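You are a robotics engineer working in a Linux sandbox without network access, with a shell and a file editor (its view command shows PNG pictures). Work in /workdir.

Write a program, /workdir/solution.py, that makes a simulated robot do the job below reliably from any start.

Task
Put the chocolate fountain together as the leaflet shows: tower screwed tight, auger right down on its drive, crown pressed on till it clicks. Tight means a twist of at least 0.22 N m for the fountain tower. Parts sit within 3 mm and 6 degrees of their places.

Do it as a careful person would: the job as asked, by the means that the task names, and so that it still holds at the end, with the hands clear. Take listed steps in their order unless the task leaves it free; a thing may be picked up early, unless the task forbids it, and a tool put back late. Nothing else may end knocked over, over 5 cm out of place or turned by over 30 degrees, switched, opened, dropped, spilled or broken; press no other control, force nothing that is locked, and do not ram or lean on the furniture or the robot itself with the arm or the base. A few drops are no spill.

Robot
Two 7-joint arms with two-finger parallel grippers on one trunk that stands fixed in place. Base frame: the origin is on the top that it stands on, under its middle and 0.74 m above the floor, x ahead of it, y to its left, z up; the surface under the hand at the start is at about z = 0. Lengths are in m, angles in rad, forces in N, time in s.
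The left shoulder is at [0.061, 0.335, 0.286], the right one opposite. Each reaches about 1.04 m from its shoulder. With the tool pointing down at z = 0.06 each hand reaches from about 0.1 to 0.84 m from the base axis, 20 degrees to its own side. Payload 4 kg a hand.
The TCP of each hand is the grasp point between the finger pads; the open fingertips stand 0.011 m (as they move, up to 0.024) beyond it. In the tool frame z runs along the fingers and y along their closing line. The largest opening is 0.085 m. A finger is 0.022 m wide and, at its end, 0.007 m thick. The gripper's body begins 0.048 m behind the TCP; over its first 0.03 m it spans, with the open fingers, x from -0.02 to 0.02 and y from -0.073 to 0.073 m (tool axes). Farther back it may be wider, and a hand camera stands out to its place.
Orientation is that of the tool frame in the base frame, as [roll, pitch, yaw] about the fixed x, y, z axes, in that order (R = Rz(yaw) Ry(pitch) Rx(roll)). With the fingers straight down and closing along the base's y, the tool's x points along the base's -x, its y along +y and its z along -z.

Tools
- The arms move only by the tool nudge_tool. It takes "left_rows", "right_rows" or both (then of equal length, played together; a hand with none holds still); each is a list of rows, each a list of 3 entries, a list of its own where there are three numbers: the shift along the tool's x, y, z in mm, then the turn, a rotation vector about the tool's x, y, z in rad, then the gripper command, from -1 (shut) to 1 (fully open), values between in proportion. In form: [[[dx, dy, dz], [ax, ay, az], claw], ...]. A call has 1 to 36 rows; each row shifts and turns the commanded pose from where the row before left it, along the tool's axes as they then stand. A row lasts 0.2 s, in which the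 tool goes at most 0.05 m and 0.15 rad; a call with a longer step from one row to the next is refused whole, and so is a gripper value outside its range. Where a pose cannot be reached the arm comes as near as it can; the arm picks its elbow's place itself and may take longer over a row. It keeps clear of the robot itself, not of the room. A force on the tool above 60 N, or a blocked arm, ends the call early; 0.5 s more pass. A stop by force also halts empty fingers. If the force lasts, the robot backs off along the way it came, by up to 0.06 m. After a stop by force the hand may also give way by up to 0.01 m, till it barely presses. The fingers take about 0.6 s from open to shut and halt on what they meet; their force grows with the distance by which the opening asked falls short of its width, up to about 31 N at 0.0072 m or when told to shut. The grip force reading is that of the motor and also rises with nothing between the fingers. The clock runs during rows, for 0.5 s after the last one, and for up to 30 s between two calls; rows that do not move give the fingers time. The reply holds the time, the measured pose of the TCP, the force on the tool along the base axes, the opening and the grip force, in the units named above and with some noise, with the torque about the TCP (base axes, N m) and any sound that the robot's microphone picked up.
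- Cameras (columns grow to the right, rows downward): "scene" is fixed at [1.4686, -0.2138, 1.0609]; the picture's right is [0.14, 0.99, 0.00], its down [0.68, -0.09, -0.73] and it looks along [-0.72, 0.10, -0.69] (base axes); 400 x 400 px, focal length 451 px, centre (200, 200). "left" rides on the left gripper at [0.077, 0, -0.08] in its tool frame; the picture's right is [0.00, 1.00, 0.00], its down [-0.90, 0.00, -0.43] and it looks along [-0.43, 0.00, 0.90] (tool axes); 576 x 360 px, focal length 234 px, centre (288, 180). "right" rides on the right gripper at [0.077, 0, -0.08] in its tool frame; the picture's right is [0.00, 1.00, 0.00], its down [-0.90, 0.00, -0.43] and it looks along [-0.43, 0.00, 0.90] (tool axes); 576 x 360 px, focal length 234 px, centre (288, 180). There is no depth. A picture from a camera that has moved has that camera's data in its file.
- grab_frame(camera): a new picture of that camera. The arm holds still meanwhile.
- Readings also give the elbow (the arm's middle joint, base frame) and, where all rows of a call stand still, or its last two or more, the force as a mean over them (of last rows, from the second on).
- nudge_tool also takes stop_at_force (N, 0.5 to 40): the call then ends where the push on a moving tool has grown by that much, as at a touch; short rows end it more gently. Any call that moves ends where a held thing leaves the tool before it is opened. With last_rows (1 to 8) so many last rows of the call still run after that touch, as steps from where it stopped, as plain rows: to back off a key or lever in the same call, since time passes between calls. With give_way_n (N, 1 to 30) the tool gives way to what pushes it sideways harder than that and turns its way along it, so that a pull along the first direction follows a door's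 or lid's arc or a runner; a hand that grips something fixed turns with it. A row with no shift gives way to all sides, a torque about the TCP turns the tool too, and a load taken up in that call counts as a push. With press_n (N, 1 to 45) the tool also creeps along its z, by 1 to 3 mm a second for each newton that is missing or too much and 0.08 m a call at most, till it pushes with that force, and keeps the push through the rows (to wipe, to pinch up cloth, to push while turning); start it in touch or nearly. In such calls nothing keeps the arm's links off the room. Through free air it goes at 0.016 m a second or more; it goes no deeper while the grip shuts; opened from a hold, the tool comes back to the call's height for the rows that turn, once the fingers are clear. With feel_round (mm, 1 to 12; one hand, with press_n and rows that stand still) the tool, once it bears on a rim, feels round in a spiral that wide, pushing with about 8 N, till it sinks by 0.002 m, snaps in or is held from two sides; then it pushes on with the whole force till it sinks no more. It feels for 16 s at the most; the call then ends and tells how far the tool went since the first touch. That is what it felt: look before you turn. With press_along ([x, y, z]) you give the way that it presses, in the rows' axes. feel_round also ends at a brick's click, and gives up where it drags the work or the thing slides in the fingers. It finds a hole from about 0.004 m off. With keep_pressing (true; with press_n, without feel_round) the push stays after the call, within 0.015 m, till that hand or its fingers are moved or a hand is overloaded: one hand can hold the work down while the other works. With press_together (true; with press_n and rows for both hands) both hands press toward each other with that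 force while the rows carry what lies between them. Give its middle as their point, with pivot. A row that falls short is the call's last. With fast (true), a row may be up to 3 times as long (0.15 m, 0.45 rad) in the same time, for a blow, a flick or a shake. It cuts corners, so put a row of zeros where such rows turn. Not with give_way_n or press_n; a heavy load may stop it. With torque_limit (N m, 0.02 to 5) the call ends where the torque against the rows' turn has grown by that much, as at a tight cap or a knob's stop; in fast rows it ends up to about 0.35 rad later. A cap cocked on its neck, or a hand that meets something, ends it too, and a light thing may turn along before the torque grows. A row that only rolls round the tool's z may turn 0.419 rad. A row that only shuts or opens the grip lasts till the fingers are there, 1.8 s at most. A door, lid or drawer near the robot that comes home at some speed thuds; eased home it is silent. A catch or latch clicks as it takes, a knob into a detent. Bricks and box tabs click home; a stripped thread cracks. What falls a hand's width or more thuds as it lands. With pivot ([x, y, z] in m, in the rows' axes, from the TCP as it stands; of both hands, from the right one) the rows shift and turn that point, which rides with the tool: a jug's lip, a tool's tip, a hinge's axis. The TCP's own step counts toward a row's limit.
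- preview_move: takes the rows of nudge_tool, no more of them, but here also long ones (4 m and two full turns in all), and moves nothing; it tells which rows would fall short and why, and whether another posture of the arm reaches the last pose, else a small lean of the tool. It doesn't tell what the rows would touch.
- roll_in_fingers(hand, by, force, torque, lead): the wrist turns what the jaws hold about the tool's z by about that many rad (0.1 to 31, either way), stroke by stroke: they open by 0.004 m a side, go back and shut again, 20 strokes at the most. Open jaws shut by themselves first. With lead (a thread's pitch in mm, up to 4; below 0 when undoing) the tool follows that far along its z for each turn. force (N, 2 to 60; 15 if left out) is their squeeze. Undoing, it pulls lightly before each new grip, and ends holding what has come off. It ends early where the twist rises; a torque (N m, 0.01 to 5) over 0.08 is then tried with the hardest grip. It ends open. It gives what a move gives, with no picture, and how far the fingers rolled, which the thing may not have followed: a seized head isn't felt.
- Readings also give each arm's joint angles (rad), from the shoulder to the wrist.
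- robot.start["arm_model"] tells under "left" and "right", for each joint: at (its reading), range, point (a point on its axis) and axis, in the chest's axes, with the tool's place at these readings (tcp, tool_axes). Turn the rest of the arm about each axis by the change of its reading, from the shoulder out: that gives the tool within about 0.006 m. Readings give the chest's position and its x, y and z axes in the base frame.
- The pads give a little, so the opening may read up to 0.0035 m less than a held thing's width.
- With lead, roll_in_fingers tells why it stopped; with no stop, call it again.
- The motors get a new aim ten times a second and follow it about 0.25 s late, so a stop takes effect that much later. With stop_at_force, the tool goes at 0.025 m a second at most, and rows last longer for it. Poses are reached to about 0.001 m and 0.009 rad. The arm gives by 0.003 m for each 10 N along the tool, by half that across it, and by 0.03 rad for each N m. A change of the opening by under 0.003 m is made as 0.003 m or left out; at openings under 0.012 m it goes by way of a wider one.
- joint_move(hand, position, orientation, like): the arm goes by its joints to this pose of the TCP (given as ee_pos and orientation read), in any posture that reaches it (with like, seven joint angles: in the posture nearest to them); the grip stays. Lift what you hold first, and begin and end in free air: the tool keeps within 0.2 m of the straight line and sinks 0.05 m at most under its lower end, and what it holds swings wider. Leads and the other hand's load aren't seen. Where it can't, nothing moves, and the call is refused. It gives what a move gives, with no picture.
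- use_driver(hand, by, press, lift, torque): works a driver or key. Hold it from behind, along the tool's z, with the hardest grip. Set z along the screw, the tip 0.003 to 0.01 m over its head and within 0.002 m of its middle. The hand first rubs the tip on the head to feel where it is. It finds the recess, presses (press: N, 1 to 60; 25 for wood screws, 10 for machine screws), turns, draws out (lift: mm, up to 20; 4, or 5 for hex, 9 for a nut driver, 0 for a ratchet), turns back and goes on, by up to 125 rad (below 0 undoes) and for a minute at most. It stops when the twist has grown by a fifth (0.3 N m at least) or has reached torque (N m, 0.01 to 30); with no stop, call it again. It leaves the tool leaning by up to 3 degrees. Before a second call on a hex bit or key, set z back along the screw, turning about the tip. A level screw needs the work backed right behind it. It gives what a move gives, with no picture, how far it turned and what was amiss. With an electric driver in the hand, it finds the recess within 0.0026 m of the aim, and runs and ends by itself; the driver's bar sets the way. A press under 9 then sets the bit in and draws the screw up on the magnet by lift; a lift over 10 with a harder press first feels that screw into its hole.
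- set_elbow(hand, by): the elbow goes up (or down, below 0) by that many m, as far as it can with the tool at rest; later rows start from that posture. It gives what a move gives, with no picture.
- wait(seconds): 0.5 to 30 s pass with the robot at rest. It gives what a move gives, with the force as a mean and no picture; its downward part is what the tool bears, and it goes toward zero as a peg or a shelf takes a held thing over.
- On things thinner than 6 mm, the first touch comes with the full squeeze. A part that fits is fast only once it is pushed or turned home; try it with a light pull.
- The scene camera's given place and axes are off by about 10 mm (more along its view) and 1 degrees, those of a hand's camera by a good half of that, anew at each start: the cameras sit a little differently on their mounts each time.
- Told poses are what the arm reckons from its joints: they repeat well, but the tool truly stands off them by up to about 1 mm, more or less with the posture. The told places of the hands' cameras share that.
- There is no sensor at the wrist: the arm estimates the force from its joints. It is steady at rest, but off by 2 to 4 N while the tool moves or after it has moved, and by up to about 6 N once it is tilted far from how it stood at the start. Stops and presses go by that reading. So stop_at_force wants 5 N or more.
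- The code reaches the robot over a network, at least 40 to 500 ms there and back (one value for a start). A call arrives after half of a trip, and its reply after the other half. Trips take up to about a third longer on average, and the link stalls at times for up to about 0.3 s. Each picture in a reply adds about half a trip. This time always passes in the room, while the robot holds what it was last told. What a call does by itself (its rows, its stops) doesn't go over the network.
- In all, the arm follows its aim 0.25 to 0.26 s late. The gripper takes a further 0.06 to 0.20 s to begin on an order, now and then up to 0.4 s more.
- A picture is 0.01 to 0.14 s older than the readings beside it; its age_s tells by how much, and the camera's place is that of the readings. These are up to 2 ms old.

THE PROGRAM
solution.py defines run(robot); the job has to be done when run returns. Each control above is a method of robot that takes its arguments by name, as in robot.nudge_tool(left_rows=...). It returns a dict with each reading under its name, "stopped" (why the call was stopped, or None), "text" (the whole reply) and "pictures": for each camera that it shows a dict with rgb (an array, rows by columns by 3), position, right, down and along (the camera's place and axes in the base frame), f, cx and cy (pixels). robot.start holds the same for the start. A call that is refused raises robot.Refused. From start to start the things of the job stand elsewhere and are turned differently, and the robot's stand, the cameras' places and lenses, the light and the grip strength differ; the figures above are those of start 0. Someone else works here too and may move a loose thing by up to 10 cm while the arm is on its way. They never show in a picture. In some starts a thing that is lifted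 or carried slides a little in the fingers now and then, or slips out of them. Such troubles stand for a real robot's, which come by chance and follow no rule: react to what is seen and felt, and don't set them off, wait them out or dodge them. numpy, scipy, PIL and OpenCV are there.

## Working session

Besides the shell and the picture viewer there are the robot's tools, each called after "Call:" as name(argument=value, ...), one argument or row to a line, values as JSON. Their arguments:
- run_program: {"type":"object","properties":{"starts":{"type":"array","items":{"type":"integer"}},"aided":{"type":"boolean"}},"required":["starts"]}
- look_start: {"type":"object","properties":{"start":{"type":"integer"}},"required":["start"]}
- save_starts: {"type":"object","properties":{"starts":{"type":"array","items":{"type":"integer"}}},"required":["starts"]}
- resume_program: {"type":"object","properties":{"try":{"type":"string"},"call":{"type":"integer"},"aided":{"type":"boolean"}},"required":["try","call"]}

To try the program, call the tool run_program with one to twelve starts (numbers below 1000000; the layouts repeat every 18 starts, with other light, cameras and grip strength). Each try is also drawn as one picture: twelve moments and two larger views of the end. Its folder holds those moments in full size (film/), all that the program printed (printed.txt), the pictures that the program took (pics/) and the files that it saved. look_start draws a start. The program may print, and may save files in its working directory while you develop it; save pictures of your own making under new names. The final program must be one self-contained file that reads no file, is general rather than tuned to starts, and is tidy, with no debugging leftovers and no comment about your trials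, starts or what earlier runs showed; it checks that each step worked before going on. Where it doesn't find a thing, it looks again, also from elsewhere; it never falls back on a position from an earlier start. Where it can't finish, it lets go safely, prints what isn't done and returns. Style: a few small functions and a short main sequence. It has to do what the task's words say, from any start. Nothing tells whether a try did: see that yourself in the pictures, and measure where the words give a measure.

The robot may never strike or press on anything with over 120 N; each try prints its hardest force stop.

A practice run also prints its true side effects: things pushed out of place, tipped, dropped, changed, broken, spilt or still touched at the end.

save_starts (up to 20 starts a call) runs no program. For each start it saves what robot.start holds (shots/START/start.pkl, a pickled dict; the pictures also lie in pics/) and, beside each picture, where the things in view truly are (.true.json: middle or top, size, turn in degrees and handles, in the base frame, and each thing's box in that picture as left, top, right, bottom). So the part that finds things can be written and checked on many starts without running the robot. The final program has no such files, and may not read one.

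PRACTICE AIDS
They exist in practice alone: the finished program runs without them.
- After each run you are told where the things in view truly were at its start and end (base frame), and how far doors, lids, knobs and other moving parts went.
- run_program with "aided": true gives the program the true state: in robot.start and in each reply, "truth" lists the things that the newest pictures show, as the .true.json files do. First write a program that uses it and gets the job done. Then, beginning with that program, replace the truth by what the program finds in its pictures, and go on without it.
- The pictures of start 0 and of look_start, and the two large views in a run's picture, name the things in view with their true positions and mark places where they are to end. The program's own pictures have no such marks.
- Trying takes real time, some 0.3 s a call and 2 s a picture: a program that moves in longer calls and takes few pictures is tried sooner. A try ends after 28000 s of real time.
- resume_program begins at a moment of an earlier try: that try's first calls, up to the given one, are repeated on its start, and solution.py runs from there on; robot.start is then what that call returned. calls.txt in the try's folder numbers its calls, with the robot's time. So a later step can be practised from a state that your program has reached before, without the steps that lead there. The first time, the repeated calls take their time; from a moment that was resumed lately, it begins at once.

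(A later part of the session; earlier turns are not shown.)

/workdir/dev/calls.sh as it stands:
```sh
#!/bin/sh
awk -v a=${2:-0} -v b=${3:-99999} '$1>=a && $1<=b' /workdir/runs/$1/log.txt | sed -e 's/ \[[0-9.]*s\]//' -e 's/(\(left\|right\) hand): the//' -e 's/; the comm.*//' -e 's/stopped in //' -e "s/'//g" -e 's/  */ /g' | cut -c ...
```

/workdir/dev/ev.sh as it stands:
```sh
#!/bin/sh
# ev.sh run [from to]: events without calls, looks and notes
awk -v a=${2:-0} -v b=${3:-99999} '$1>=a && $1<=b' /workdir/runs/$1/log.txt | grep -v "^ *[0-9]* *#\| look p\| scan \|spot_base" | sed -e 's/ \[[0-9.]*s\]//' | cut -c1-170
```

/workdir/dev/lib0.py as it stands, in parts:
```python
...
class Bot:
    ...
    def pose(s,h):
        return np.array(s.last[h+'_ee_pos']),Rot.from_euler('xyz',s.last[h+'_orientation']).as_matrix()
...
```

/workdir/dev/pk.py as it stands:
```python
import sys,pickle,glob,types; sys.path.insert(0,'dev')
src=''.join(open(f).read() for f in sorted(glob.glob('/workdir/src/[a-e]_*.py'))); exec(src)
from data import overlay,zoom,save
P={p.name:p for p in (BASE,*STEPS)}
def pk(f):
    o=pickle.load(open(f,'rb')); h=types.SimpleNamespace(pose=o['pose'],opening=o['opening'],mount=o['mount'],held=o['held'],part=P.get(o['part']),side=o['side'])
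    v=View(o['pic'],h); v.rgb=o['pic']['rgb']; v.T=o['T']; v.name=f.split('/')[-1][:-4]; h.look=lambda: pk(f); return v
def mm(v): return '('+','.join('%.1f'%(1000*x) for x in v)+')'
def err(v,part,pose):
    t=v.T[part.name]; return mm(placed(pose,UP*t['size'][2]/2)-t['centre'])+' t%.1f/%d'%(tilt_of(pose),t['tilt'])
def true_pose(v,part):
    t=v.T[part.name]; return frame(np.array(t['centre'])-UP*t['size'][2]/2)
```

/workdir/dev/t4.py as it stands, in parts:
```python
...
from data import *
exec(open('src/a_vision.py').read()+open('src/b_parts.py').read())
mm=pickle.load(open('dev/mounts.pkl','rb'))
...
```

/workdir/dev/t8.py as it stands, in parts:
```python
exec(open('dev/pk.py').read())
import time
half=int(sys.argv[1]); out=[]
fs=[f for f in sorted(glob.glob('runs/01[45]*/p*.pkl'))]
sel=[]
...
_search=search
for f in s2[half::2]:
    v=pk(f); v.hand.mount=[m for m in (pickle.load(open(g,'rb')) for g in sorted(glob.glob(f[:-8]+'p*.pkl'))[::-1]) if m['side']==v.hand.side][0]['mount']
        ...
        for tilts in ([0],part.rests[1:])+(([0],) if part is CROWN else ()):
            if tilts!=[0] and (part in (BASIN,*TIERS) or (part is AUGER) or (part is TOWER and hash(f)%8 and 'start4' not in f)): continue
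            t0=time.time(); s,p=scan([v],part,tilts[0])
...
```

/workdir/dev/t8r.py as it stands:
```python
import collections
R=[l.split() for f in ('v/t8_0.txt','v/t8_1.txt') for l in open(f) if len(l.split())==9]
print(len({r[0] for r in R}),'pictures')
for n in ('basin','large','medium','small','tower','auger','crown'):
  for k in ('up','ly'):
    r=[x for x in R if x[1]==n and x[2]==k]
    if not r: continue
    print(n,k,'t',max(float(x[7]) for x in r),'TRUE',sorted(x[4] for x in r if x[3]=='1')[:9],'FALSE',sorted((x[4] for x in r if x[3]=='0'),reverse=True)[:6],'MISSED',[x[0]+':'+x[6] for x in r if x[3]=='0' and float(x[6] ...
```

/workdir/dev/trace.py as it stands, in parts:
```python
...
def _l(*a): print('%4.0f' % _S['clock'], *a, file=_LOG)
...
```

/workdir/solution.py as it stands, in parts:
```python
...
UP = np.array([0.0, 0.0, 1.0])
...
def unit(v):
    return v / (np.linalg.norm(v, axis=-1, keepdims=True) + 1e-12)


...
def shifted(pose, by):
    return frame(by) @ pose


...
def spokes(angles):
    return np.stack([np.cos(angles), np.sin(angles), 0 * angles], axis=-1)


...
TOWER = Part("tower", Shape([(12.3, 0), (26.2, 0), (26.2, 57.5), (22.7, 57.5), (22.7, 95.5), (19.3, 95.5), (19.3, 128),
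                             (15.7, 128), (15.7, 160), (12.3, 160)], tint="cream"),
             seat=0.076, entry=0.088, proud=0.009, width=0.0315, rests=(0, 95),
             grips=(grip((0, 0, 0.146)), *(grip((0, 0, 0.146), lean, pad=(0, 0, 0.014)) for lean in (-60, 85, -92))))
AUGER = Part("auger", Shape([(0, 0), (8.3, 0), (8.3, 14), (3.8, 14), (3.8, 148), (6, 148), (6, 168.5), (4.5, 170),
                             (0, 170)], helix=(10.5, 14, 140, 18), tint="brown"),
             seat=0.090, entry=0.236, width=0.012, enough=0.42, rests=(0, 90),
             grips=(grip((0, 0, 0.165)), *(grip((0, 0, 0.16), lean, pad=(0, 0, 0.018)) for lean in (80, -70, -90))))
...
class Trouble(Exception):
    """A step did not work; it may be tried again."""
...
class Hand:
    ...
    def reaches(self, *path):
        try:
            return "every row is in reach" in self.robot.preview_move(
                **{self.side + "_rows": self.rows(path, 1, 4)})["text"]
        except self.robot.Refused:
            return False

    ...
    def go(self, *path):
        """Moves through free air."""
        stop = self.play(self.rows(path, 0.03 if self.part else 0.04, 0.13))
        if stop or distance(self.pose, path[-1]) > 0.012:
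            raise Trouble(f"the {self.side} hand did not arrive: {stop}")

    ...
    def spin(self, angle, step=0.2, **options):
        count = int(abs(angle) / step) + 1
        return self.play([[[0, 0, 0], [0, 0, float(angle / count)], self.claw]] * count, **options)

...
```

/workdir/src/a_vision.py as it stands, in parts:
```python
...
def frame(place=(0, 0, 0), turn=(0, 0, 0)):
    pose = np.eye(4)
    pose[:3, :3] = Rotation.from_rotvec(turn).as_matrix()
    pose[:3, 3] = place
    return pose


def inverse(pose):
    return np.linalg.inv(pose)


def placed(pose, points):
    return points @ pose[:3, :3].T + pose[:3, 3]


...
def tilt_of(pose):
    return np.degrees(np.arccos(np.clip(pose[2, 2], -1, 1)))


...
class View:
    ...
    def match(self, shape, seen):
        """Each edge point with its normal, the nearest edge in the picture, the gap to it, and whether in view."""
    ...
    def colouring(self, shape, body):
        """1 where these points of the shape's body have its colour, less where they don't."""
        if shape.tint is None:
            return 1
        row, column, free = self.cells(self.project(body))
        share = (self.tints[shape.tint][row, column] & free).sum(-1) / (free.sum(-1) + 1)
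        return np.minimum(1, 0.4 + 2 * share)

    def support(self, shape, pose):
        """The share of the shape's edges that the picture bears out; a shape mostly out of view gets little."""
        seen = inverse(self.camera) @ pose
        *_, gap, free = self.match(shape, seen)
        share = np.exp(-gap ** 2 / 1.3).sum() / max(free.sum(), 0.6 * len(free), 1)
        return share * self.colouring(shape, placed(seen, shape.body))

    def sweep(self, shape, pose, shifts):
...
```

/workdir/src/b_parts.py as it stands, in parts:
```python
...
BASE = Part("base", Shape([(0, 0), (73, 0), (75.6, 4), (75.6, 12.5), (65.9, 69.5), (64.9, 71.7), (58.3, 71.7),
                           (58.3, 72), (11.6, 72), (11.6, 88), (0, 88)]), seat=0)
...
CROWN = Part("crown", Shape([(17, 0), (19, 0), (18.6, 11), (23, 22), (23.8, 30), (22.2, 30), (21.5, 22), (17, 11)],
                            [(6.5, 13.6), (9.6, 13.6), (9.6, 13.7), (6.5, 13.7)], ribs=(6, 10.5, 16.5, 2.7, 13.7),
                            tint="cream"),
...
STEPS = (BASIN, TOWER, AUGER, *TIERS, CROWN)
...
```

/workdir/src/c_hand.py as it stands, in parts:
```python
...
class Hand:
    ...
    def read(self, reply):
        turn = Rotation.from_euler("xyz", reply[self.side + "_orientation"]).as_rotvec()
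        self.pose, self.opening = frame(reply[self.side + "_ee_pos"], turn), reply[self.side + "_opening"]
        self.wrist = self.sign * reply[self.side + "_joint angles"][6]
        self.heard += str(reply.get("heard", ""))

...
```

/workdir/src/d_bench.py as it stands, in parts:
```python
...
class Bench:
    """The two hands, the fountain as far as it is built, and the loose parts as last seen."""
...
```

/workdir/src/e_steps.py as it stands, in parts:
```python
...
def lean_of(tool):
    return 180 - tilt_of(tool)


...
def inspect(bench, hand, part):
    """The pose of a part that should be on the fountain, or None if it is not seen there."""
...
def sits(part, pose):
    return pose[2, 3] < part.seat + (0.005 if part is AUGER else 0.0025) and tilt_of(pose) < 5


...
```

```bash
cd /workdir && python - <<'E'
def sub(p,a,b,n=1):
    s=open(p).read(); assert s.count(a)==n,(p,a,s.count(a)); open(p,'w').write(s.replace(a,b))
p='src/a_vision.py'
sub(p,'''        """The share of the shape's edges that the picture bears out; a shape mostly out of view gets little."""
        seen = inverse(self.camera) @ pose
        *_, gap, free = self.match(shape, seen)
        share = np.exp(-gap ** 2 / 1.3).sum() / max(free.sum(), 0.6 * len(free), 1)
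        return share * self.colouring(shape, placed(seen, shape.body))
''','''        """The share of the shape's edges that the picture bears out; ribs count more, so that mere rings get little."""
        seen = inverse(self.camera) @ pose
        points, *_, gap, free = self.match(shape, seen)
        weights = 1 + 2 * (points[:, 2] == shape.ribs[-1] / 1000) if shape.ribs else np.ones(len(points))
        share = weights @ np.exp(-gap ** 2 / 1.3) / max(weights @ free, 0.6 * weights.sum(), 1)
        return share * self.colouring(shape, placed(seen, shape.body))
''')
sub('src/b_parts.py',"ribs=(6, 10.5, 16.5, 2.7, 13.7)","ribs=(6, 10.5, 16.5, 2.7, 13.8)")
E
cat > dev/t10.py <<'E'
exec(open('dev/pk.py').read())
for run in sorted(glob.glob('runs/01[45]*')):
    L=[l.split() for l in open(run+'/log.txt')]; pic=None; out=[]
    for l in L:
        if len(l)>2 and l[1]=='look': pic=l[2]
        if len(l)>2 and l[1]=='inspect' and l[2] in sys.argv[1:]:
            v=pk(run+'/'+pic+'.pkl'); part=[p for p in STEPS if p.name.startswith(l[2])][0]
            b=types.SimpleNamespace(axis=frame(np.array(v.T['base']['centre'])*[1,1,0]),built=[BASE,*STEPS[:STEPS.index(part)]]); B=Bench.__new__(Bench); B.__dict__.update(b.__dict__)
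            S=[]; _s=globals().get('_s',search)
            def search(*a,**k):
                r=_s(*a,**k); S.append('%.2f'%r[0]); return r
            p=inspect(B,v.hand,part)
            out.append('%s %s %s z%.1f/%.0f t%.0f'%(pic,l[2][:2],'/'.join(S[-2:]),1000*(p[2,3]-part.seat),1000*(v.T[part.name]['centre'][2]-v.T[part.name]['size'][2]/2-part.seat),tilt_of(p)) if p is not None else pic+' None'+str(S))
    print(run[5:],' | '.join(out),flush=True)
E
(OMP_NUM_THREADS=1 python dev/t10.py crown small medium large basin auger tower> v/t10.txt 2>&1 &)
sed -i 's/    for part in (BASIN,\*TIERS,TOWER,AUGER,CROWN):\n        t=v.T.get(part.name)\n        for/XX/' dev/t8.py; sed -e 's/s2\[half::2\]/s2/' -e 's/if tilts!=\[0\] and (part in/if tilts!=[0] or 0 and (part in/' dev/t8.py > dev/t8b.py; : > v/t8_1.txt; OMP_NUM_THREADS=1 timeout 400 python dev/t8b.py 0 > v/t8_0.txt; python dev/t8r.py | grep crown | cut -c1-200; cat v/t10.txt
```

```text
crown up t 2.0 TRUE ['0.08', '0.42', '0.42', '0.45', '0.45', '0.48', '0.48', '0.49', '0.49'] FALSE ['0.42', '0.42', '0.42', '0.40', '0.39', '0.38'] MISSED ['start33/p043:0.90', 'start33/p043:0.90', 's
014_start0 p064 ba 0.70/0.71 z-0.4/1 t0 | p084 to 0.58/0.68 z9.0/9 t0 | p141 to 0.56/0.72 z0.4/0 t0 | p202 to 0.59/0.72 z-0.1/0 t0 | p263 to 0.57/0.71 z0.3/0 t0 | p324 to 0.57/0.72 z-0.1/0 t0 | p343 to 0.56/0.74 z-0.1/0 t0 | p369 au 0.67/0.60 z1.2/-0 t0 | p389 la 0.55/0.55 z1.2/1 t0 | p412 me 0.48/0.52 z-2.0/1 t0 | p436 sm 0.44/0.49 z-1.6/0 t0 | p459 cr 0.54/0.57 z0.9/1 t0 | p467 cr 0.47/0.46 z3.6/-0 t0
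015_start20 p072 ba 0.56/0.65 z1.2/1 t0 | p090 to 0.55/0.71 z8.0/9 t0 | p124 to 0.57/0.73 z-1.3/0 t0 | p160 au 0.71/0.81 z-0.4/-0 t0 | p178 la 0.55/0.55 z0.7/1 t0 | p198 me 0.55/0.56 z0.1/1 t0 | p250 sm 0.46/0.55 z3.2/0 t0
015_start28 p066 ba 0.77/0.78 z-0.2/1 t0 | p084 to 0.62/0.84 z8.0/9 t0 | p126 to 0.61/0.77 z-0.1/0 t0 | p150 au 0.73/0.69 z-1.6/-0 t0 | p170 la 0.51/0.52 z0.6/1 t0 | p192 me 0.57/0.57 z0.2/1 t0 | p210 sm 0.53/0.53 z0.6/0 t0 | p229 cr 0.65/0.65 z2.0/1 t0 | p238 cr 0.58/0.60 z0.2/-0 t0 | p246 cr 0.60/0.60 z0.2/-0 t0 | p254 cr 0.61/0.63 z0.4/-0 t0 | p262 cr 0.60/0.61 z0.1/-0 t0 | p270 cr 0.61/0.64 z2.2/-0 t0
015_start32 p066 ba 0.70/0.70 z-0.4/1 t0 | p084 to 0.50/0.76 z8.5/9 t0 | p125 to 0.46/0.77 z-0.2/0 t0 | p149 au 0.58/0.66 z1.9/-0 t0 | p168 la 0.52/0.54 z1.3/1 t0 | p186 me 0.53/0.55 z-1.7/1 t0 | p204 sm 0.55/0.56 z0.1/0 t0 | p223 cr 0.57/0.56 z1.9/1 t0 | p231 cr 0.51/0.52 z0.1/-0 t0 | p239 cr 0.48/0.46 z-0.2/-0 t0 | p247 cr 0.51/0.50 z0.1/-0 t0 | p255 cr 0.51/0.52 z-0.2/-0 t0 | p263 cr 0.54/0.49 z-0.2/-0 t0 | p271 cr 0.52/0.52 z0.2/-0 t0 | p279 cr 0.50/0.52 z0.2/-0 t0
015_start33 p064 ba 0.76/0.76 z-0.4/1 t0 | p093 to 0.62/0.78 z8.7/9 t0 | p128 to 0.63/0.77 z0.4/0 t0 | p146 au 0.72/0.73 z1.6/-0 t0 | p168 la 0.53/0.56 z1.4/1 t0 | p188 me 0.56/0.56 z0.1/1 t0 | p206 sm 0.49/0.50 z0.2/0 t0 | p225 cr 0.63/0.64 z1.9/1 t0 | p233 cr 0.53/0.54 z-4.2/-0 t0
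015_start4 p064 ba 0.66/0.67 z-0.3/1 t0
015_start5 p064 ba 0.70/0.71 z-0.0/1 t0 | p082 to 0.58/0.82 z8.7/9 t0 | p118 to 0.59/0.77 z4.8/5 t0 | p161 to 0.59/0.77 z-0.5/0 t0 | p187 au 0.68/0.60 z-1.7/-0 t0 | p206 la 0.52/0.53 z0.6/1 t0 | p225 me 0.52/0.54 z0.4/1 t0 | p243 sm 0.50/0.54 z-1.1/0 t0 | p262 cr 0.57/0.58 z1.7/1 t0 | p271 cr 0.51/0.52 z0.0/-0 t0 | p279 cr 0.50/0.49 z-0.1/-0 t0
```

```bash
cd /workdir && python - <<'E'
def sub(p,a,b,n=1):
    s=open(p).read(); assert s.count(a)==n,(p,a,s.count(a)); open(p,'w').write(s.replace(a,b))
sub('src/e_steps.py',"(0.005 if part is AUGER else 0.0025)","(0.002 if part is TOWER else 0.0045)")
E
cat > dev/drop.py <<'E'
# dev: lets parts fall on purpose, to practise the recovery
_DROP = {'tower': 0.5, 'auger': 0.1, 'crown': 1.2}
_carry = carry
def carry(bench, hand, part):
    tilt = _DROP.pop(part.name, None) if lean_of(hand.pose) < 10 else None
    if tilt is not None:
        rng = np.random.default_rng(int(1e5 * abs(bench.axis[0, 3])) + len(part.name))
        way = unit((bench.axis[:3, 3] - hand.pose[:3, 3]) * [1, 1, 0])
        hand.go(shifted(hand.pose, 0.04 * UP))
        goal = shifted(hand.pose, way * rng.uniform(0.0, 0.05)) @ frame(turn=(0, -tilt * 0.8, 0))
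        if part is TOWER: goal = shifted(hand.pose, way * 0.03) @ frame(turn=tilt * spokes(rng.uniform(0, 6.28)))
        if hand.reaches(goal): hand.go(goal)
        hand.claw = 1.0; _part, hand.part = hand.part, None; hand.spin(0); hand.spin(0); _S['held'] = None
        _l('DROPPED', part.name); raise Trouble('dropped on purpose')
    return _carry(bench, hand, part)
E
cat > dev/build.sh <<'E'
#!/bin/sh
cd /workdir; cat src/[a-e]_*.py > solution.py; [ "$1" = final ] || cat dev/trace.py >> solution.py; [ -f dev/$1.py ] && cat dev/$1.py >> solution.py; python -c "import ast;ast.parse(open('solution.py').read())" && wc -l solution.py
E
dev/build.sh drop
```

```text
1152 solution.py
```

Call:
run_program(
  starts=[4,8,13,17],
  aided=true,
)

```text
start 4: the program ran to its end; ended at 2577 s after 544 calls; force stops 0; side effects: none; picture: runs/016_start4/film.png
truly, at the start (base frame, m): chocolate fountain base middle [0.446, -0.087, 0.051], turned -161.0 degrees; fountain basin middle [0.697, -0.301, 0.029], turned 4.0 degrees; fountain auger middle [0.113, 0.108, 0.093], turned 135.0 degrees; large fountain tier middle [0.357, 0.094, 0.027], turned 43.0 degrees; medium fountain tier middle [0.277, 0.251, 0.024], turned -58.0 degrees; small fountain tier middle [0.254, -0.02, 0.023], turned 135.0 degrees; fountain tower middle [0.179, 0.031, 0.032], turned -168.0 degrees; fountain crown middle [0.203, 0.116, 0.023], turned 135.0 degrees; fountain parts board middle [0.248, 0.093, 0.011], turned 135.0 degrees
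truly, at the end (base frame, m): chocolate fountain base middle [0.447, -0.087, 0.051], turned -161.0 degrees; fountain basin middle [0.446, -0.086, 0.093], turned -3.0 degrees; fountain auger middle [0.113, 0.108, 0.093], turned 135.0 degrees; large fountain tier middle [0.357, 0.094, 0.027], turned 43.0 degrees; medium fountain tier middle [0.277, 0.251, 0.024], turned -58.0 degrees; small fountain tier middle [0.254, -0.02, 0.023], turned 135.0 degrees; fountain tower middle [0.447, -0.087, 0.165], turned 75.0 degrees; fountain crown middle [0.203, 0.116, 0.023], turned 135.0 degrees; fountain leaflet middle [0.408, -0.474, 0.133], turned 146.0 degrees
the fountain is not where it was
the tower is nowhere to be seen
the tower is nowhere to be seen
the tower is nowhere to be seen
the tower is nowhere to be seen
the tower is nowhere to be seen
the tower is nowhere to be seen
the tower is nowhere to be seen
Stopped: the tower could not be put in its place. Not done: tower, auger, large tier, medium tier, small tier, crown

start 8: the program ran to its end; ended at 16 s after 29 calls; force stops 0; side effects: none; picture: runs/016_start8/film.png
truly, at the start (base frame, m): chocolate fountain base middle [0.47, -0.053, 0.051], turned -159.0 degrees; fountain basin middle [0.686, -0.307, 0.029], turned -92.0 degrees; fountain auger middle [0.117, 0.117, 0.093], turned 135.0 degrees; large fountain tier middle [0.336, 0.091, 0.027], turned 135.0 degrees; medium fountain tier middle [0.266, 0.221, 0.025], turned 135.0 degrees; small fountain tier middle [0.23, -0.03, 0.023], turned 14.0 degrees; fountain tower middle [0.18, 0.06, 0.088], turned 135.0 degrees; fountain crown middle [0.206, 0.125, 0.023], turned 135.0 degrees; fountain parts board middle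 [0.251, 0.103, 0.011], turned 135.0 degrees
truly, at the end (base frame, m): chocolate fountain base middle [0.47, -0.053, 0.051], turned -159.0 degrees; fountain basin middle [0.686, -0.307, 0.029], turned -92.0 degrees; fountain auger middle [0.117, 0.117, 0.093], turned 135.0 degrees; large fountain tier middle [0.336, 0.091, 0.027], turned 135.0 degrees; medium fountain tier middle [0.266, 0.221, 0.025], turned 135.0 degrees; small fountain tier middle [0.23, -0.03, 0.023], turned 14.0 degrees; fountain tower middle [0.18, 0.06, 0.088], turned 135.0 degrees; fountain crown middle [0.206, 0.125, 0.023], turned 135.0 degrees; fountain leaflet middle [0.43, -0.467, 0.133], turned 126.0 degrees
Stopped: no hand reaches a place to look from. Not done: basin, tower, auger, large tier, medium tier, small tier, crown

start 13: the program ran to its end; ended at 1085 s after 622 calls; force stops 0; side effects: none; picture: runs/016_start13/film.png
truly, at the start (base frame, m): chocolate fountain base middle [0.427, -0.099, 0.051], turned 136.0 degrees; fountain basin middle [0.664, -0.348, 0.029], turned 53.0 degrees; fountain auger middle [0.081, 0.081, 0.093], turned 135.0 degrees; large fountain tier middle [0.344, 0.068, 0.027], turned 152.0 degrees; medium fountain tier middle [0.258, 0.214, 0.023], turned -61.0 degrees; small fountain tier middle [0.234, -0.037, 0.023], turned 159.0 degrees; fountain tower middle [0.145, 0.025, 0.088], turned 135.0 degrees; fountain crown middle [0.17, 0.09, 0.023], turned 135.0 degrees; basin board middle [0.609, -0.327, 0.004], turned 132.0 degrees; fountain parts board middle [0.216, 0.067, 0.011], turned 135.0 degrees; fountain leaflet middle [0.421, -0.544, 0.133], turned 140.0 degrees
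truly, at the end (base frame, m): chocolate fountain base middle [0.417, -0.096, 0.051], turned 138.0 degrees; fountain basin middle [0.418, -0.095, 0.093], turned 64.0 degrees; fountain auger middle [0.073, 0.089, 0.093], turned 135.0 degrees; large fountain tier middle [0.344, 0.068, 0.027], turned 152.0 degrees; medium fountain tier middle [0.258, 0.214, 0.023], turned -61.0 degrees; small fountain tier middle [0.234, -0.037, 0.023], turned 159.0 degrees; fountain tower middle [0.417, -0.096, 0.156], turned 106.0 degrees; fountain crown middle [0.17, 0.09, 0.023], turned 135.0 degrees; fountain leaflet middle [0.421, -0.544, 0.133], turned 140.0 degrees
dropped on purpose
Stopped: the tower could not be put in its place. Not done: tower, auger, large tier, medium tier, small tier, crown

start 17: the program ran to its end; ended at 24 s after 29 calls; force stops 0; side effects: none; picture: runs/016_start17/film.png
truly, at the start (base frame, m): chocolate fountain base middle [0.488, -0.058, 0.051], turned 142.0 degrees; fountain basin middle [0.667, -0.327, 0.029], turned -48.0 degrees; fountain auger middle [0.114, 0.11, 0.093], turned 136.0 degrees; large fountain tier middle [0.377, 0.11, 0.027], turned 107.0 degrees; medium fountain tier middle [0.185, 0.265, 0.022], turned 56.0 degrees; small fountain tier middle [0.259, -0.014, 0.023], turned 136.0 degrees; fountain tower middle [0.179, 0.055, 0.088], turned 136.0 degrees; fountain crown middle [0.203, 0.121, 0.023], turned 136.0 degrees; fountain parts board middle [0.249, 0.099, 0.011], turned 136.0 degrees
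truly, at the end (base frame, m): chocolate fountain base middle [0.488, -0.058, 0.051], turned 142.0 degrees; fountain basin middle [0.667, -0.327, 0.029], turned -48.0 degrees; fountain auger middle [0.114, 0.11, 0.093], turned 136.0 degrees; large fountain tier middle [0.377, 0.11, 0.027], turned 107.0 degrees; medium fountain tier middle [0.185, 0.265, 0.022], turned 56.0 degrees; small fountain tier middle [0.259, -0.014, 0.023], turned 136.0 degrees; fountain tower middle [0.179, 0.055, 0.088], turned 136.0 degrees; fountain crown middle [0.203, 0.121, 0.023], turned 136.0 degrees; fountain leaflet middle [0.439, -0.465, 0.133], turned 134.0 degrees
Stopped: no hand reaches a place to look from. Not done: basin, tower, auger, large tier, medium tier, small tier, crown
```

```bash
cd /workdir; dev/calls.sh 016_start8 0 30 330 | head -8; dev/calls.sh 016_start17 0 30 330 | head -8; echo; dev/calls.sh 016_start4 120 420 160 | grep -v "scan \(lar\|med\|sma\|bas\|aug\|cro\)" | cut -c1-160 | head -60
```

```text
 3 #1 r 12 (372.5,-52.2,338.3) op85.3 q7=0.1 el0.69 
 6 #2 l 12 (386.3,250.2,316.2) op85.3 q7=0.5 el0.70 
 10 #3 r 15 (379.2,-459.8,420.9) op85.3 q7=0.1 el0.71 
 10 #4 preview l left hand would fall short: row 2, 3, 4 (row 2: joint 1 at its end (1 is at the shoulder); short by 0.168 m and 0.017 rad; another posture of the arm 
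 10 #5 preview l left hand would fall short: row 2, 3, 4 (row 2: joint 1 at its end (1 is at the shoulder); short by 0.11 m and 0.035 rad; another posture of the arm r
 10 #6 preview l left hand would fall short: row 2, 3, 4 (row 2: joint 1 at its end (1 is at the shoulder); short by 0.161 m and 0.017 rad; another posture of the arm 
 10 #7 preview l left hand would fall short: row 2, 3, 4 (row 2: joint 1 at its end (1 is at the shoulder); short by 0.102 m and 0.017 rad; another posture of the arm 
 10 #8 preview l left hand would fall short: row 2, 3, 4 (row 2: joint 1 at its end (1 is at the shoulder); short by 0.18 m and 0.052 rad; another posture of the arm r
 3 #1 r 13 (362.6,-100.9,342.5) op85.3 q7=0.1 el0.70 
 7 #2 l 12 (432.1,329.9,314.2) op85.3 q7=0.6 el0.69 
 10 #3 r 12 (381.7,-459.7,421.8) op85.3 q7=0.0 el0.70 
 10 #4 preview l left hand would fall short: row 2, 3, 4 (row 2: joint 1 at its end (1 is at the shoulder); short by 0.173 m and 0.017 rad; another posture of the arm 
 10 #5 preview l left hand would fall short: row 2, 3, 4 (row 2: joint 1 at its end (1 is at the shoulder); short by 0.113 m and 0.035 rad; another posture of the arm 
 10 #6 preview l left hand would fall short: row 2, 3, 4 (row 2: joint 1 at its end (1 is at the shoulder); short by 0.166 m and 0.017 rad; another posture of the arm 
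 10 #7 preview l left hand would fall short: row 2, 3, 4 (row 2: joint 1 at its end (1 is at the shoulder); short by 0.105 m and 0.0 rad; another posture of the arm re
 10 #8 preview l left hand would fall short: row 2, 3, 4 (row 2: joint 1 at its end (1 is at the shoulder); short by 0.184 m and 0.052 rad; another posture of the arm 

 120 #78 r 1 (381.6,-22.4,159.9) op2.7 q7=-0.2 el0.65 rel[-5, 80, 49] t0 z116 
 121 #79 r 5 (381.7,-21.6,136.1) op2.7 q7=-0.2 el0.64 F[-0.7, -0.7, -2.5] Tz0.13 {stop_at_force: 6} rel[-5, 81, 49] t0 z92 
 123 #80 r 5 (381.5,-21.5,116.1) op2.7 q7=-0.3 el0.64 F[0.7, -2.9, -1.4] Tz0.02 {stop_at_force: 6} rel[-4, 80, 49] t0 z72 STOP row 5 force on the tool changed b
 123 lower True (446.6,-87.9,72.3) t0.2
 124 #81 r 1 (381.4,-22.2,116.1) op34.0 q7=-0.3 el0.63 rel[-4, 80, 49] t0 z72 
 126 #82 r 2 (366.7,-6.9,182.6) op34.0 q7=-0.3 el0.66 
 126 look p083
 126 inspect basin (446.2,-87.1,71.8) t0.0 ERR(0.2,-1.1,-0.7) tt0 0.72 0.69 0.70
 126 install basin DONE [0.072, 0.113]
 131 #84 r 19 (379.7,-459.8,419.9) op34.0 q7=0.1 el0.71 
 135 #86 l 17 (199.1,-3.6,320.1) op85.3 q7=-0.5 el0.69 
 136 #87 l 1 (199.5,-3.2,320.2) op85.3 q7=-0.5 el0.69 
 136 look p088
 137 #89 l 3 (220.2,80.2,319.3) op85.3 q7=0.0 el0.71 
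 137 look p090
 171 #91 l 15 (378.1,460.7,421.2) op85.3 q7=-0.0 el0.70 
 171 #92 preview r right hand would fall short: row 2 (row 2: joint 6 at its end (1 is at the shoulder); short by 0.034 m and 0.052 rad; another posture of the 
 174 #94 r 13 (589.0,-179.7,320.1) op34.0 q7=0.1 el0.62 
 176 #95 r 1 (588.6,-180.8,319.5) op85.3 q7=0.1 el0.62 
 176 look p096
 177 #97 r 3 (539.8,-249.8,319.6) op85.3 q7=0.3 el0.66 
 177 look p098
 210 #99 r 11 (380.1,-460.0,420.7) op85.3 q7=0.1 el0.71 
 213 #101 l 11 (337.9,184.8,318.8) op85.3 q7=-0.2 el0.71 
 214 #102 l 1 (338.0,185.0,319.2) op85.3 q7=-0.2 el0.71 
 214 look p103
 215 #104 l 3 (300.6,259.7,319.8) op85.3 q7=0.2 el0.70 
 215 look p105
 215 scan tower 0.39 (255.4,47.3,39.1) t95.0 ERR(-1.3,-1.3,0.1) tt95
 248 #106 l 10 (379.3,460.4,421.1) op85.3 q7=-0.0 el0.70 
 252 #108 r 15 (287.2,-65.9,318.7) op85.3 q7=-0.1 el0.70 
 252 #109 r 1 (287.6,-66.1,318.4) op85.3 q7=-0.1 el0.70 
 252 look p110
 254 #111 r 3 (279.9,-150.4,320.1) op85.3 q7=0.0 el0.71 
 254 look p112
 254 scan tower 0.34 (256.5,47.6,39.1) t95.0 ERR(-0.4,-0.3,0.1) tt95
 287 #113 r 13 (380.2,-459.0,421.4) op85.3 q7=0.1 el0.71 
 291 #115 l 16 (524.6,17.7,320.1) op85.3 q7=-0.3 el0.61 
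 292 #116 l 1 (524.5,18.7,319.0) op85.3 q7=-0.3 el0.61 
 292 look p117
 293 #118 l 3 (499.8,100.4,320.0) op85.3 q7=-0.2 el0.65 
 293 look p119
 293 scan tower 0.41 (253.9,46.7,39.1) t95.0 ERR(-3.0,-1.1,0.1) tt95
 328 #121 l 17 (78.2,48.0,319.6) op85.3 q7=-0.1 el0.70 
 328 #122 l 1 (78.5,47.9,319.5) op85.3 q7=-0.1 el0.71 
 328 look p123
 330 #124 l 3 (119.7,119.7,319.7) op85.3 q7=0.4 el0.69 
 330 look p125
 364 #126 l 17 (379.9,460.3,421.1) op85.3 q7=0.0 el0.70 
 368 #128 r 17 (429.5,35.2,321.1) op85.3 q7=0.0 el0.65 
 369 #129 r 1 (429.6,34.7,320.9) op85.3 q7=0.0 el0.65 
 369 look p130
 370 #131 r 3 (420.2,-49.9,320.8) op85.3 q7=0.1 el0.68 
 370 look p132
 370 scan tower 0.43 (256.2,47.4,39.1) t95.0 ERR(-0.7,-0.5,0.1) tt95
 404 #133 r 15 (380.5,-460.7,419.3) op85.3 q7=0.1 el0.70 
 404 choose_grip tower left lean 15 x-head 13
 405 #135 l 1 (379.9,460.2,421.0) op51.2 q7=0.0 el0.70 
 411 #136 l 24 (115.3,7.9,92.9) op51.2 q7=-2.2 el0.61 
 411 look p137
```

```bash
cd /workdir && dev/ev.sh 016_start13 130 | head -40; dev/calls.sh 016_start13 280 520 150 | grep "press_n" | head -30
```

```text
 133 close_look (145.8,24.9,8.0) t0.0 ERR(0.8,-0.1,0.0) tt0 0.77 0.48 0.74
 143    MOVED auger [0.081, 0.081, 0.093] [0.073, 0.089, 0.093] t 8
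 144 DROPPED tower
 144 TROUBLE in put dropped on purpose
 168 choose_grip tower right lean 0 x-head 111
 175 close_look (124.1,34.7,8.0) t0.0 ERR(1.1,-0.3,0.0) tt0 0.72 0.47 0.73
 184 measure_held (1.0,-0.2,157.6) ax(-0.3,0.5,-100.0) ERR(1.0,-0.3,-0.4) tt0 0.47 0.73 0.71
 184 track_fountain moved 0.1 (428.4,-99.9) ERR(1.4,-0.9,-0.5) tt0 0.73 0.71 0.72
 187 measure_held (1.2,-0.3,157.6) ax(-0.5,0.5,-100.0) ERR(0.9,-0.4,-0.2) tt0 0.71 0.72 0.73
 192 lower True (428.1,-100.3,84.7) t0.2
 194 track_fountain moved 0.8 (429.1,-99.5) ERR(2.1,-0.5,-0.5) tt0 0.72 0.73 0.62
 194 inspect tower (428.1,-99.5,85.5) t0.0 ERR(1.1,-0.5,0.5) tt0 0.73 0.62 0.80
 198 track_fountain moved 0.2 (429.3,-99.6) ERR(2.3,-0.6,-0.5) tt0 0.62 0.80 0.54
 375 track_fountain moved 0.6 (428.7,-99.4) ERR(1.7,-0.4,-0.5) tt0 0.80 0.54 0.60
 375 inspect tower (428.3,-99.6,76.4) t0.0 ERR(1.3,-0.6,0.4) tt0 0.54 0.60 0.71
 377 track_fountain moved 0.6 (428.8,-98.8) ERR(1.8,0.2,-0.5) tt0 0.60 0.71 0.58
 519 track_fountain moved 0.5 (428.3,-99.0) ERR(1.3,0.0,-0.5) tt0 0.71 0.58 0.57
 519 inspect tower (428.0,-99.1,76.4) t0.0 ERR(1.0,-0.1,0.4) tt0 0.58 0.57 0.67
 522 track_fountain moved 0.4 (428.2,-98.5) ERR(1.2,0.5,-0.5) tt0 0.57 0.67 0.59
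 673 track_fountain moved 0.7 (427.6,-98.4) ERR(1.6,-0.4,-0.5) tt0 0.67 0.59 0.58
 673 inspect tower (426.1,-99.4,73.6) t0.0 ERR(0.1,-1.4,-2.4) tt0 0.59 0.58 0.74
 676 track_fountain moved 0.2 (427.6,-98.2) ERR(1.6,-0.2,-0.5) tt0 0.58 0.74 0.58
 812 track_fountain moved 1.2 (426.4,-98.4) ERR(1.4,0.6,-0.5) tt0 0.74 0.58 0.58
 812 inspect tower (426.0,-98.5,76.7) t0.0 ERR(1.0,0.5,0.7) tt0 0.58 0.58 0.75
 814 track_fountain moved 0.0 (426.4,-98.4) ERR(1.4,0.6,-0.5) tt0 0.58 0.75 0.61
 938 track_fountain moved 3.5 (423.1,-97.1) ERR(2.1,-0.1,-0.5) tt0 0.75 0.61 0.58
 938 inspect tower (422.7,-97.3,76.4) t0.0 ERR(1.7,-0.3,0.4) tt0 0.61 0.58 0.75
 941 track_fountain moved 0.1 (423.1,-97.0) ERR(2.1,0.0,-0.5) tt0 0.58 0.75 0.58
1081 track_fountain moved 4.5 (418.7,-96.1) ERR(1.7,-0.1,-0.5) tt0 0.75 0.58 0.58
1081 inspect tower (418.2,-96.2,76.2) t0.0 ERR(1.2,-0.2,0.2) tt0 0.58 0.58 0.79
1081 TROUBLE in install the tower could not be put in its place
 290 #150 r 36 (427.7,-99.4,241.7) op32.1 q7=-0.2 el0.68 F[-3.0, -0.9, 8.4] Tz0.18 {press_n: 8, torque_limit: 0.35} rel[0, 0, 86] t0 z76 
 292 #151 r 35 (429.0,-99.0,240.6) op30.8 q7=-0.5 el0.68 F[-1.8, 3.3, 0.6] Tz-0.25 {press_n: 8, torque_limit: 0.35} rel[-1, 0, 85] t0 z76 STOP row 8 t
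 293 #152 r 1 (429.0,-99.0,240.6) op30.8 q7=-0.5 el0.68 F[-3.3, 0.6, 12.5] Tz0.59 {press_n: 20} rel[-1, 0, 85] t0 z76 
 298 #153 r 16 (430.8,-99.9,237.0) op32.1 q7=-0.8 el0.68 F[-2.6, -4.1, 18.3] Tz0.44 {press_n: 20, torque_limit: 0.35} rel[-4, 0, 81] t0 z76 
 307 #158 r 36 (428.4,-99.5,242.3) op31.2 q7=1.8 el0.66 F[0.8, 2.2, -1.3] Tz0.03 {press_n: 8, torque_limit: 0.35} rel[1, 0, 86] t0 z76 STOP row 2 torq
 308 #159 r 1 (428.4,-99.5,242.3) op31.2 q7=1.8 el0.66 F[-1.1, -0.3, 11.0] Tz0.82 {press_n: 20} rel[1, 1, 86] t0 z76 
 312 #160 r 16 (428.3,-99.7,237.6) op32.1 q7=1.5 el0.67 F[-3.6, -1.9, 18.0] Tz0.41 {press_n: 20, torque_limit: 0.35} rel[2, 0, 82] t0 z76 
 319 #165 r 36 (428.4,-99.4,243.4) op32.1 q7=2.0 el0.66 F[-0.9, 0.8, -2.8] Tz-0.31 {press_n: 8, torque_limit: 0.35} rel[1, 0, 87] t0 z76 STOP row 2 to
 320 #166 r 1 (428.4,-99.4,243.4) op32.1 q7=2.0 el0.66 F[-2.8, -2.6, 9.0] Tz0.42 {press_n: 20} rel[1, 0, 87] t0 z76 
 323 #167 r 16 (428.8,-99.6,240.0) op31.2 q7=1.8 el0.66 F[1.4, 1.5, 1.3] Tz0.07 {press_n: 20, torque_limit: 0.35} rel[2, 0, 84] t0 z76 STOP row 14 tor
 324 #168 r 1 (428.8,-99.6,240.0) op31.2 q7=1.8 el0.66 F[-0.3, -1.6, 14.5] Tz0.82 {press_n: 20} rel[2, 0, 84] t0 z76 
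 328 #169 r 16 (429.0,-100.6,236.1) op32.1 q7=1.5 el0.67 F[-4.8, -3.2, 17.1] Tz0.25 {press_n: 20, torque_limit: 0.35} rel[3, 0, 80] t0 z76 
 336 #174 r 36 (427.9,-99.4,241.4) op30.8 q7=1.8 el0.67 F[0.0, 3.1, 0.3] Tz0.07 {press_n: 8, torque_limit: 0.35} rel[1, 0, 85] t0 z76 STOP row 6 torqu
 336 #175 r 1 (428.0,-99.4,241.4) op30.8 q7=1.8 el0.66 F[-3.1, 0.4, 12.3] Tz0.85 {press_n: 20} rel[1, 0, 85] t0 z76 
 340 #176 r 16 (428.6,-100.1,237.3) op32.1 q7=1.5 el0.67 F[-2.4, -1.3, 18.2] Tz0.54 {press_n: 20, torque_limit: 0.35} rel[3, 0, 81] t0 z76 
 347 #181 r 36 (428.1,-99.4,243.3) op32.1 q7=2.0 el0.66 F[0.6, 1.7, -1.0] Tz-0.27 {press_n: 8, torque_limit: 0.35} rel[1, 0, 87] t0 z76 STOP row 2 tor
 348 #182 r 1 (428.0,-99.4,243.3) op32.1 q7=2.0 el0.66 F[-1.0, -1.2, 11.1] Tz0.33 {press_n: 20} rel[1, 0, 87] t0 z76 
 351 #183 r 16 (428.6,-99.7,240.5) op30.8 q7=1.8 el0.67 F[-1.2, 2.6, 2.1] Tz-0.01 {press_n: 20, torque_limit: 0.35} rel[2, 0, 84] t0 z76 STOP row 13 t
 352 #184 r 1 (428.5,-99.6,240.5) op30.8 q7=1.8 el0.67 F[-2.1, -0.8, 12.8] Tz0.85 {press_n: 20} rel[2, 0, 84] t0 z76 
 356 #185 r 16 (428.8,-100.6,236.1) op32.1 q7=1.5 el0.67 F[-3.6, -3.0, 18.6] Tz0.44 {press_n: 20, torque_limit: 0.35} rel[3, 0, 80] t0 z76 
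 362 #190 r 36 (428.7,-99.4,243.4) op32.1 q7=2.0 el0.66 F[-0.5, 0.1, -3.0] Tz-0.28 {press_n: 8, torque_limit: 0.35} rel[2, 0, 87] t0 z76 STOP row 2 to
 362 #191 r 1 (428.7,-99.4,243.4) op32.1 q7=2.0 el0.66 F[-2.3, -2.6, 9.4] Tz0.33 {press_n: 20} rel[2, 0, 87] t0 z76 
 366 #192 r 16 (428.9,-99.7,240.4) op30.8 q7=1.8 el0.66 F[-0.2, 3.0, 0.4] Tz-0.19 {press_n: 20, torque_limit: 0.35} rel[2, 0, 84] t0 z76 STOP row 14 t
 366 #193 r 1 (428.9,-99.7,240.4) op31.2 q7=1.8 el0.66 F[-2.4, -0.6, 12.8] Tz0.80 {press_n: 20} rel[3, 0, 84] t0 z76 
 370 #194 r 16 (429.5,-100.9,236.5) op32.1 q7=1.5 el0.67 F[-4.1, -4.1, 18.4] Tz0.37 {press_n: 20, torque_limit: 0.35} rel[4, 0, 80] t0 z76 
 386 #206 r 36 (427.6,-99.3,242.3) op30.8 q7=1.8 el0.67 F[1.2, 2.8, 2.3] Tz-0.10 {press_n: 8, torque_limit: 0.35} rel[1, 0, 86] t0 z76 STOP row 3 torq
 387 #207 r 1 (427.6,-99.2,242.3) op30.8 q7=1.8 el0.67 F[-0.7, 0.1, 13.2] Tz0.63 {press_n: 20} rel[1, 0, 86] t0 z76 
 391 #208 r 16 (428.1,-99.8,238.1) op32.1 q7=1.6 el0.67 F[-3.7, -1.4, 20.1] Tz0.38 {press_n: 20, torque_limit: 0.35} rel[1, 0, 82] t0 z76 
 398 #213 r 36 (428.4,-99.6,242.2) op30.8 q7=1.8 el0.67 F[-0.8, 3.7, -1.1] Tz-0.10 {press_n: 8, torque_limit: 0.35} rel[1, 0, 86] t0 z76 STOP row 6 to
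 399 #214 r 1 (428.4,-99.5,242.1) op30.8 q7=1.8 el0.67 F[-2.7, 0.8, 11.3] Tz0.72 {press_n: 20} rel[1, 0, 86] t0 z76 
```

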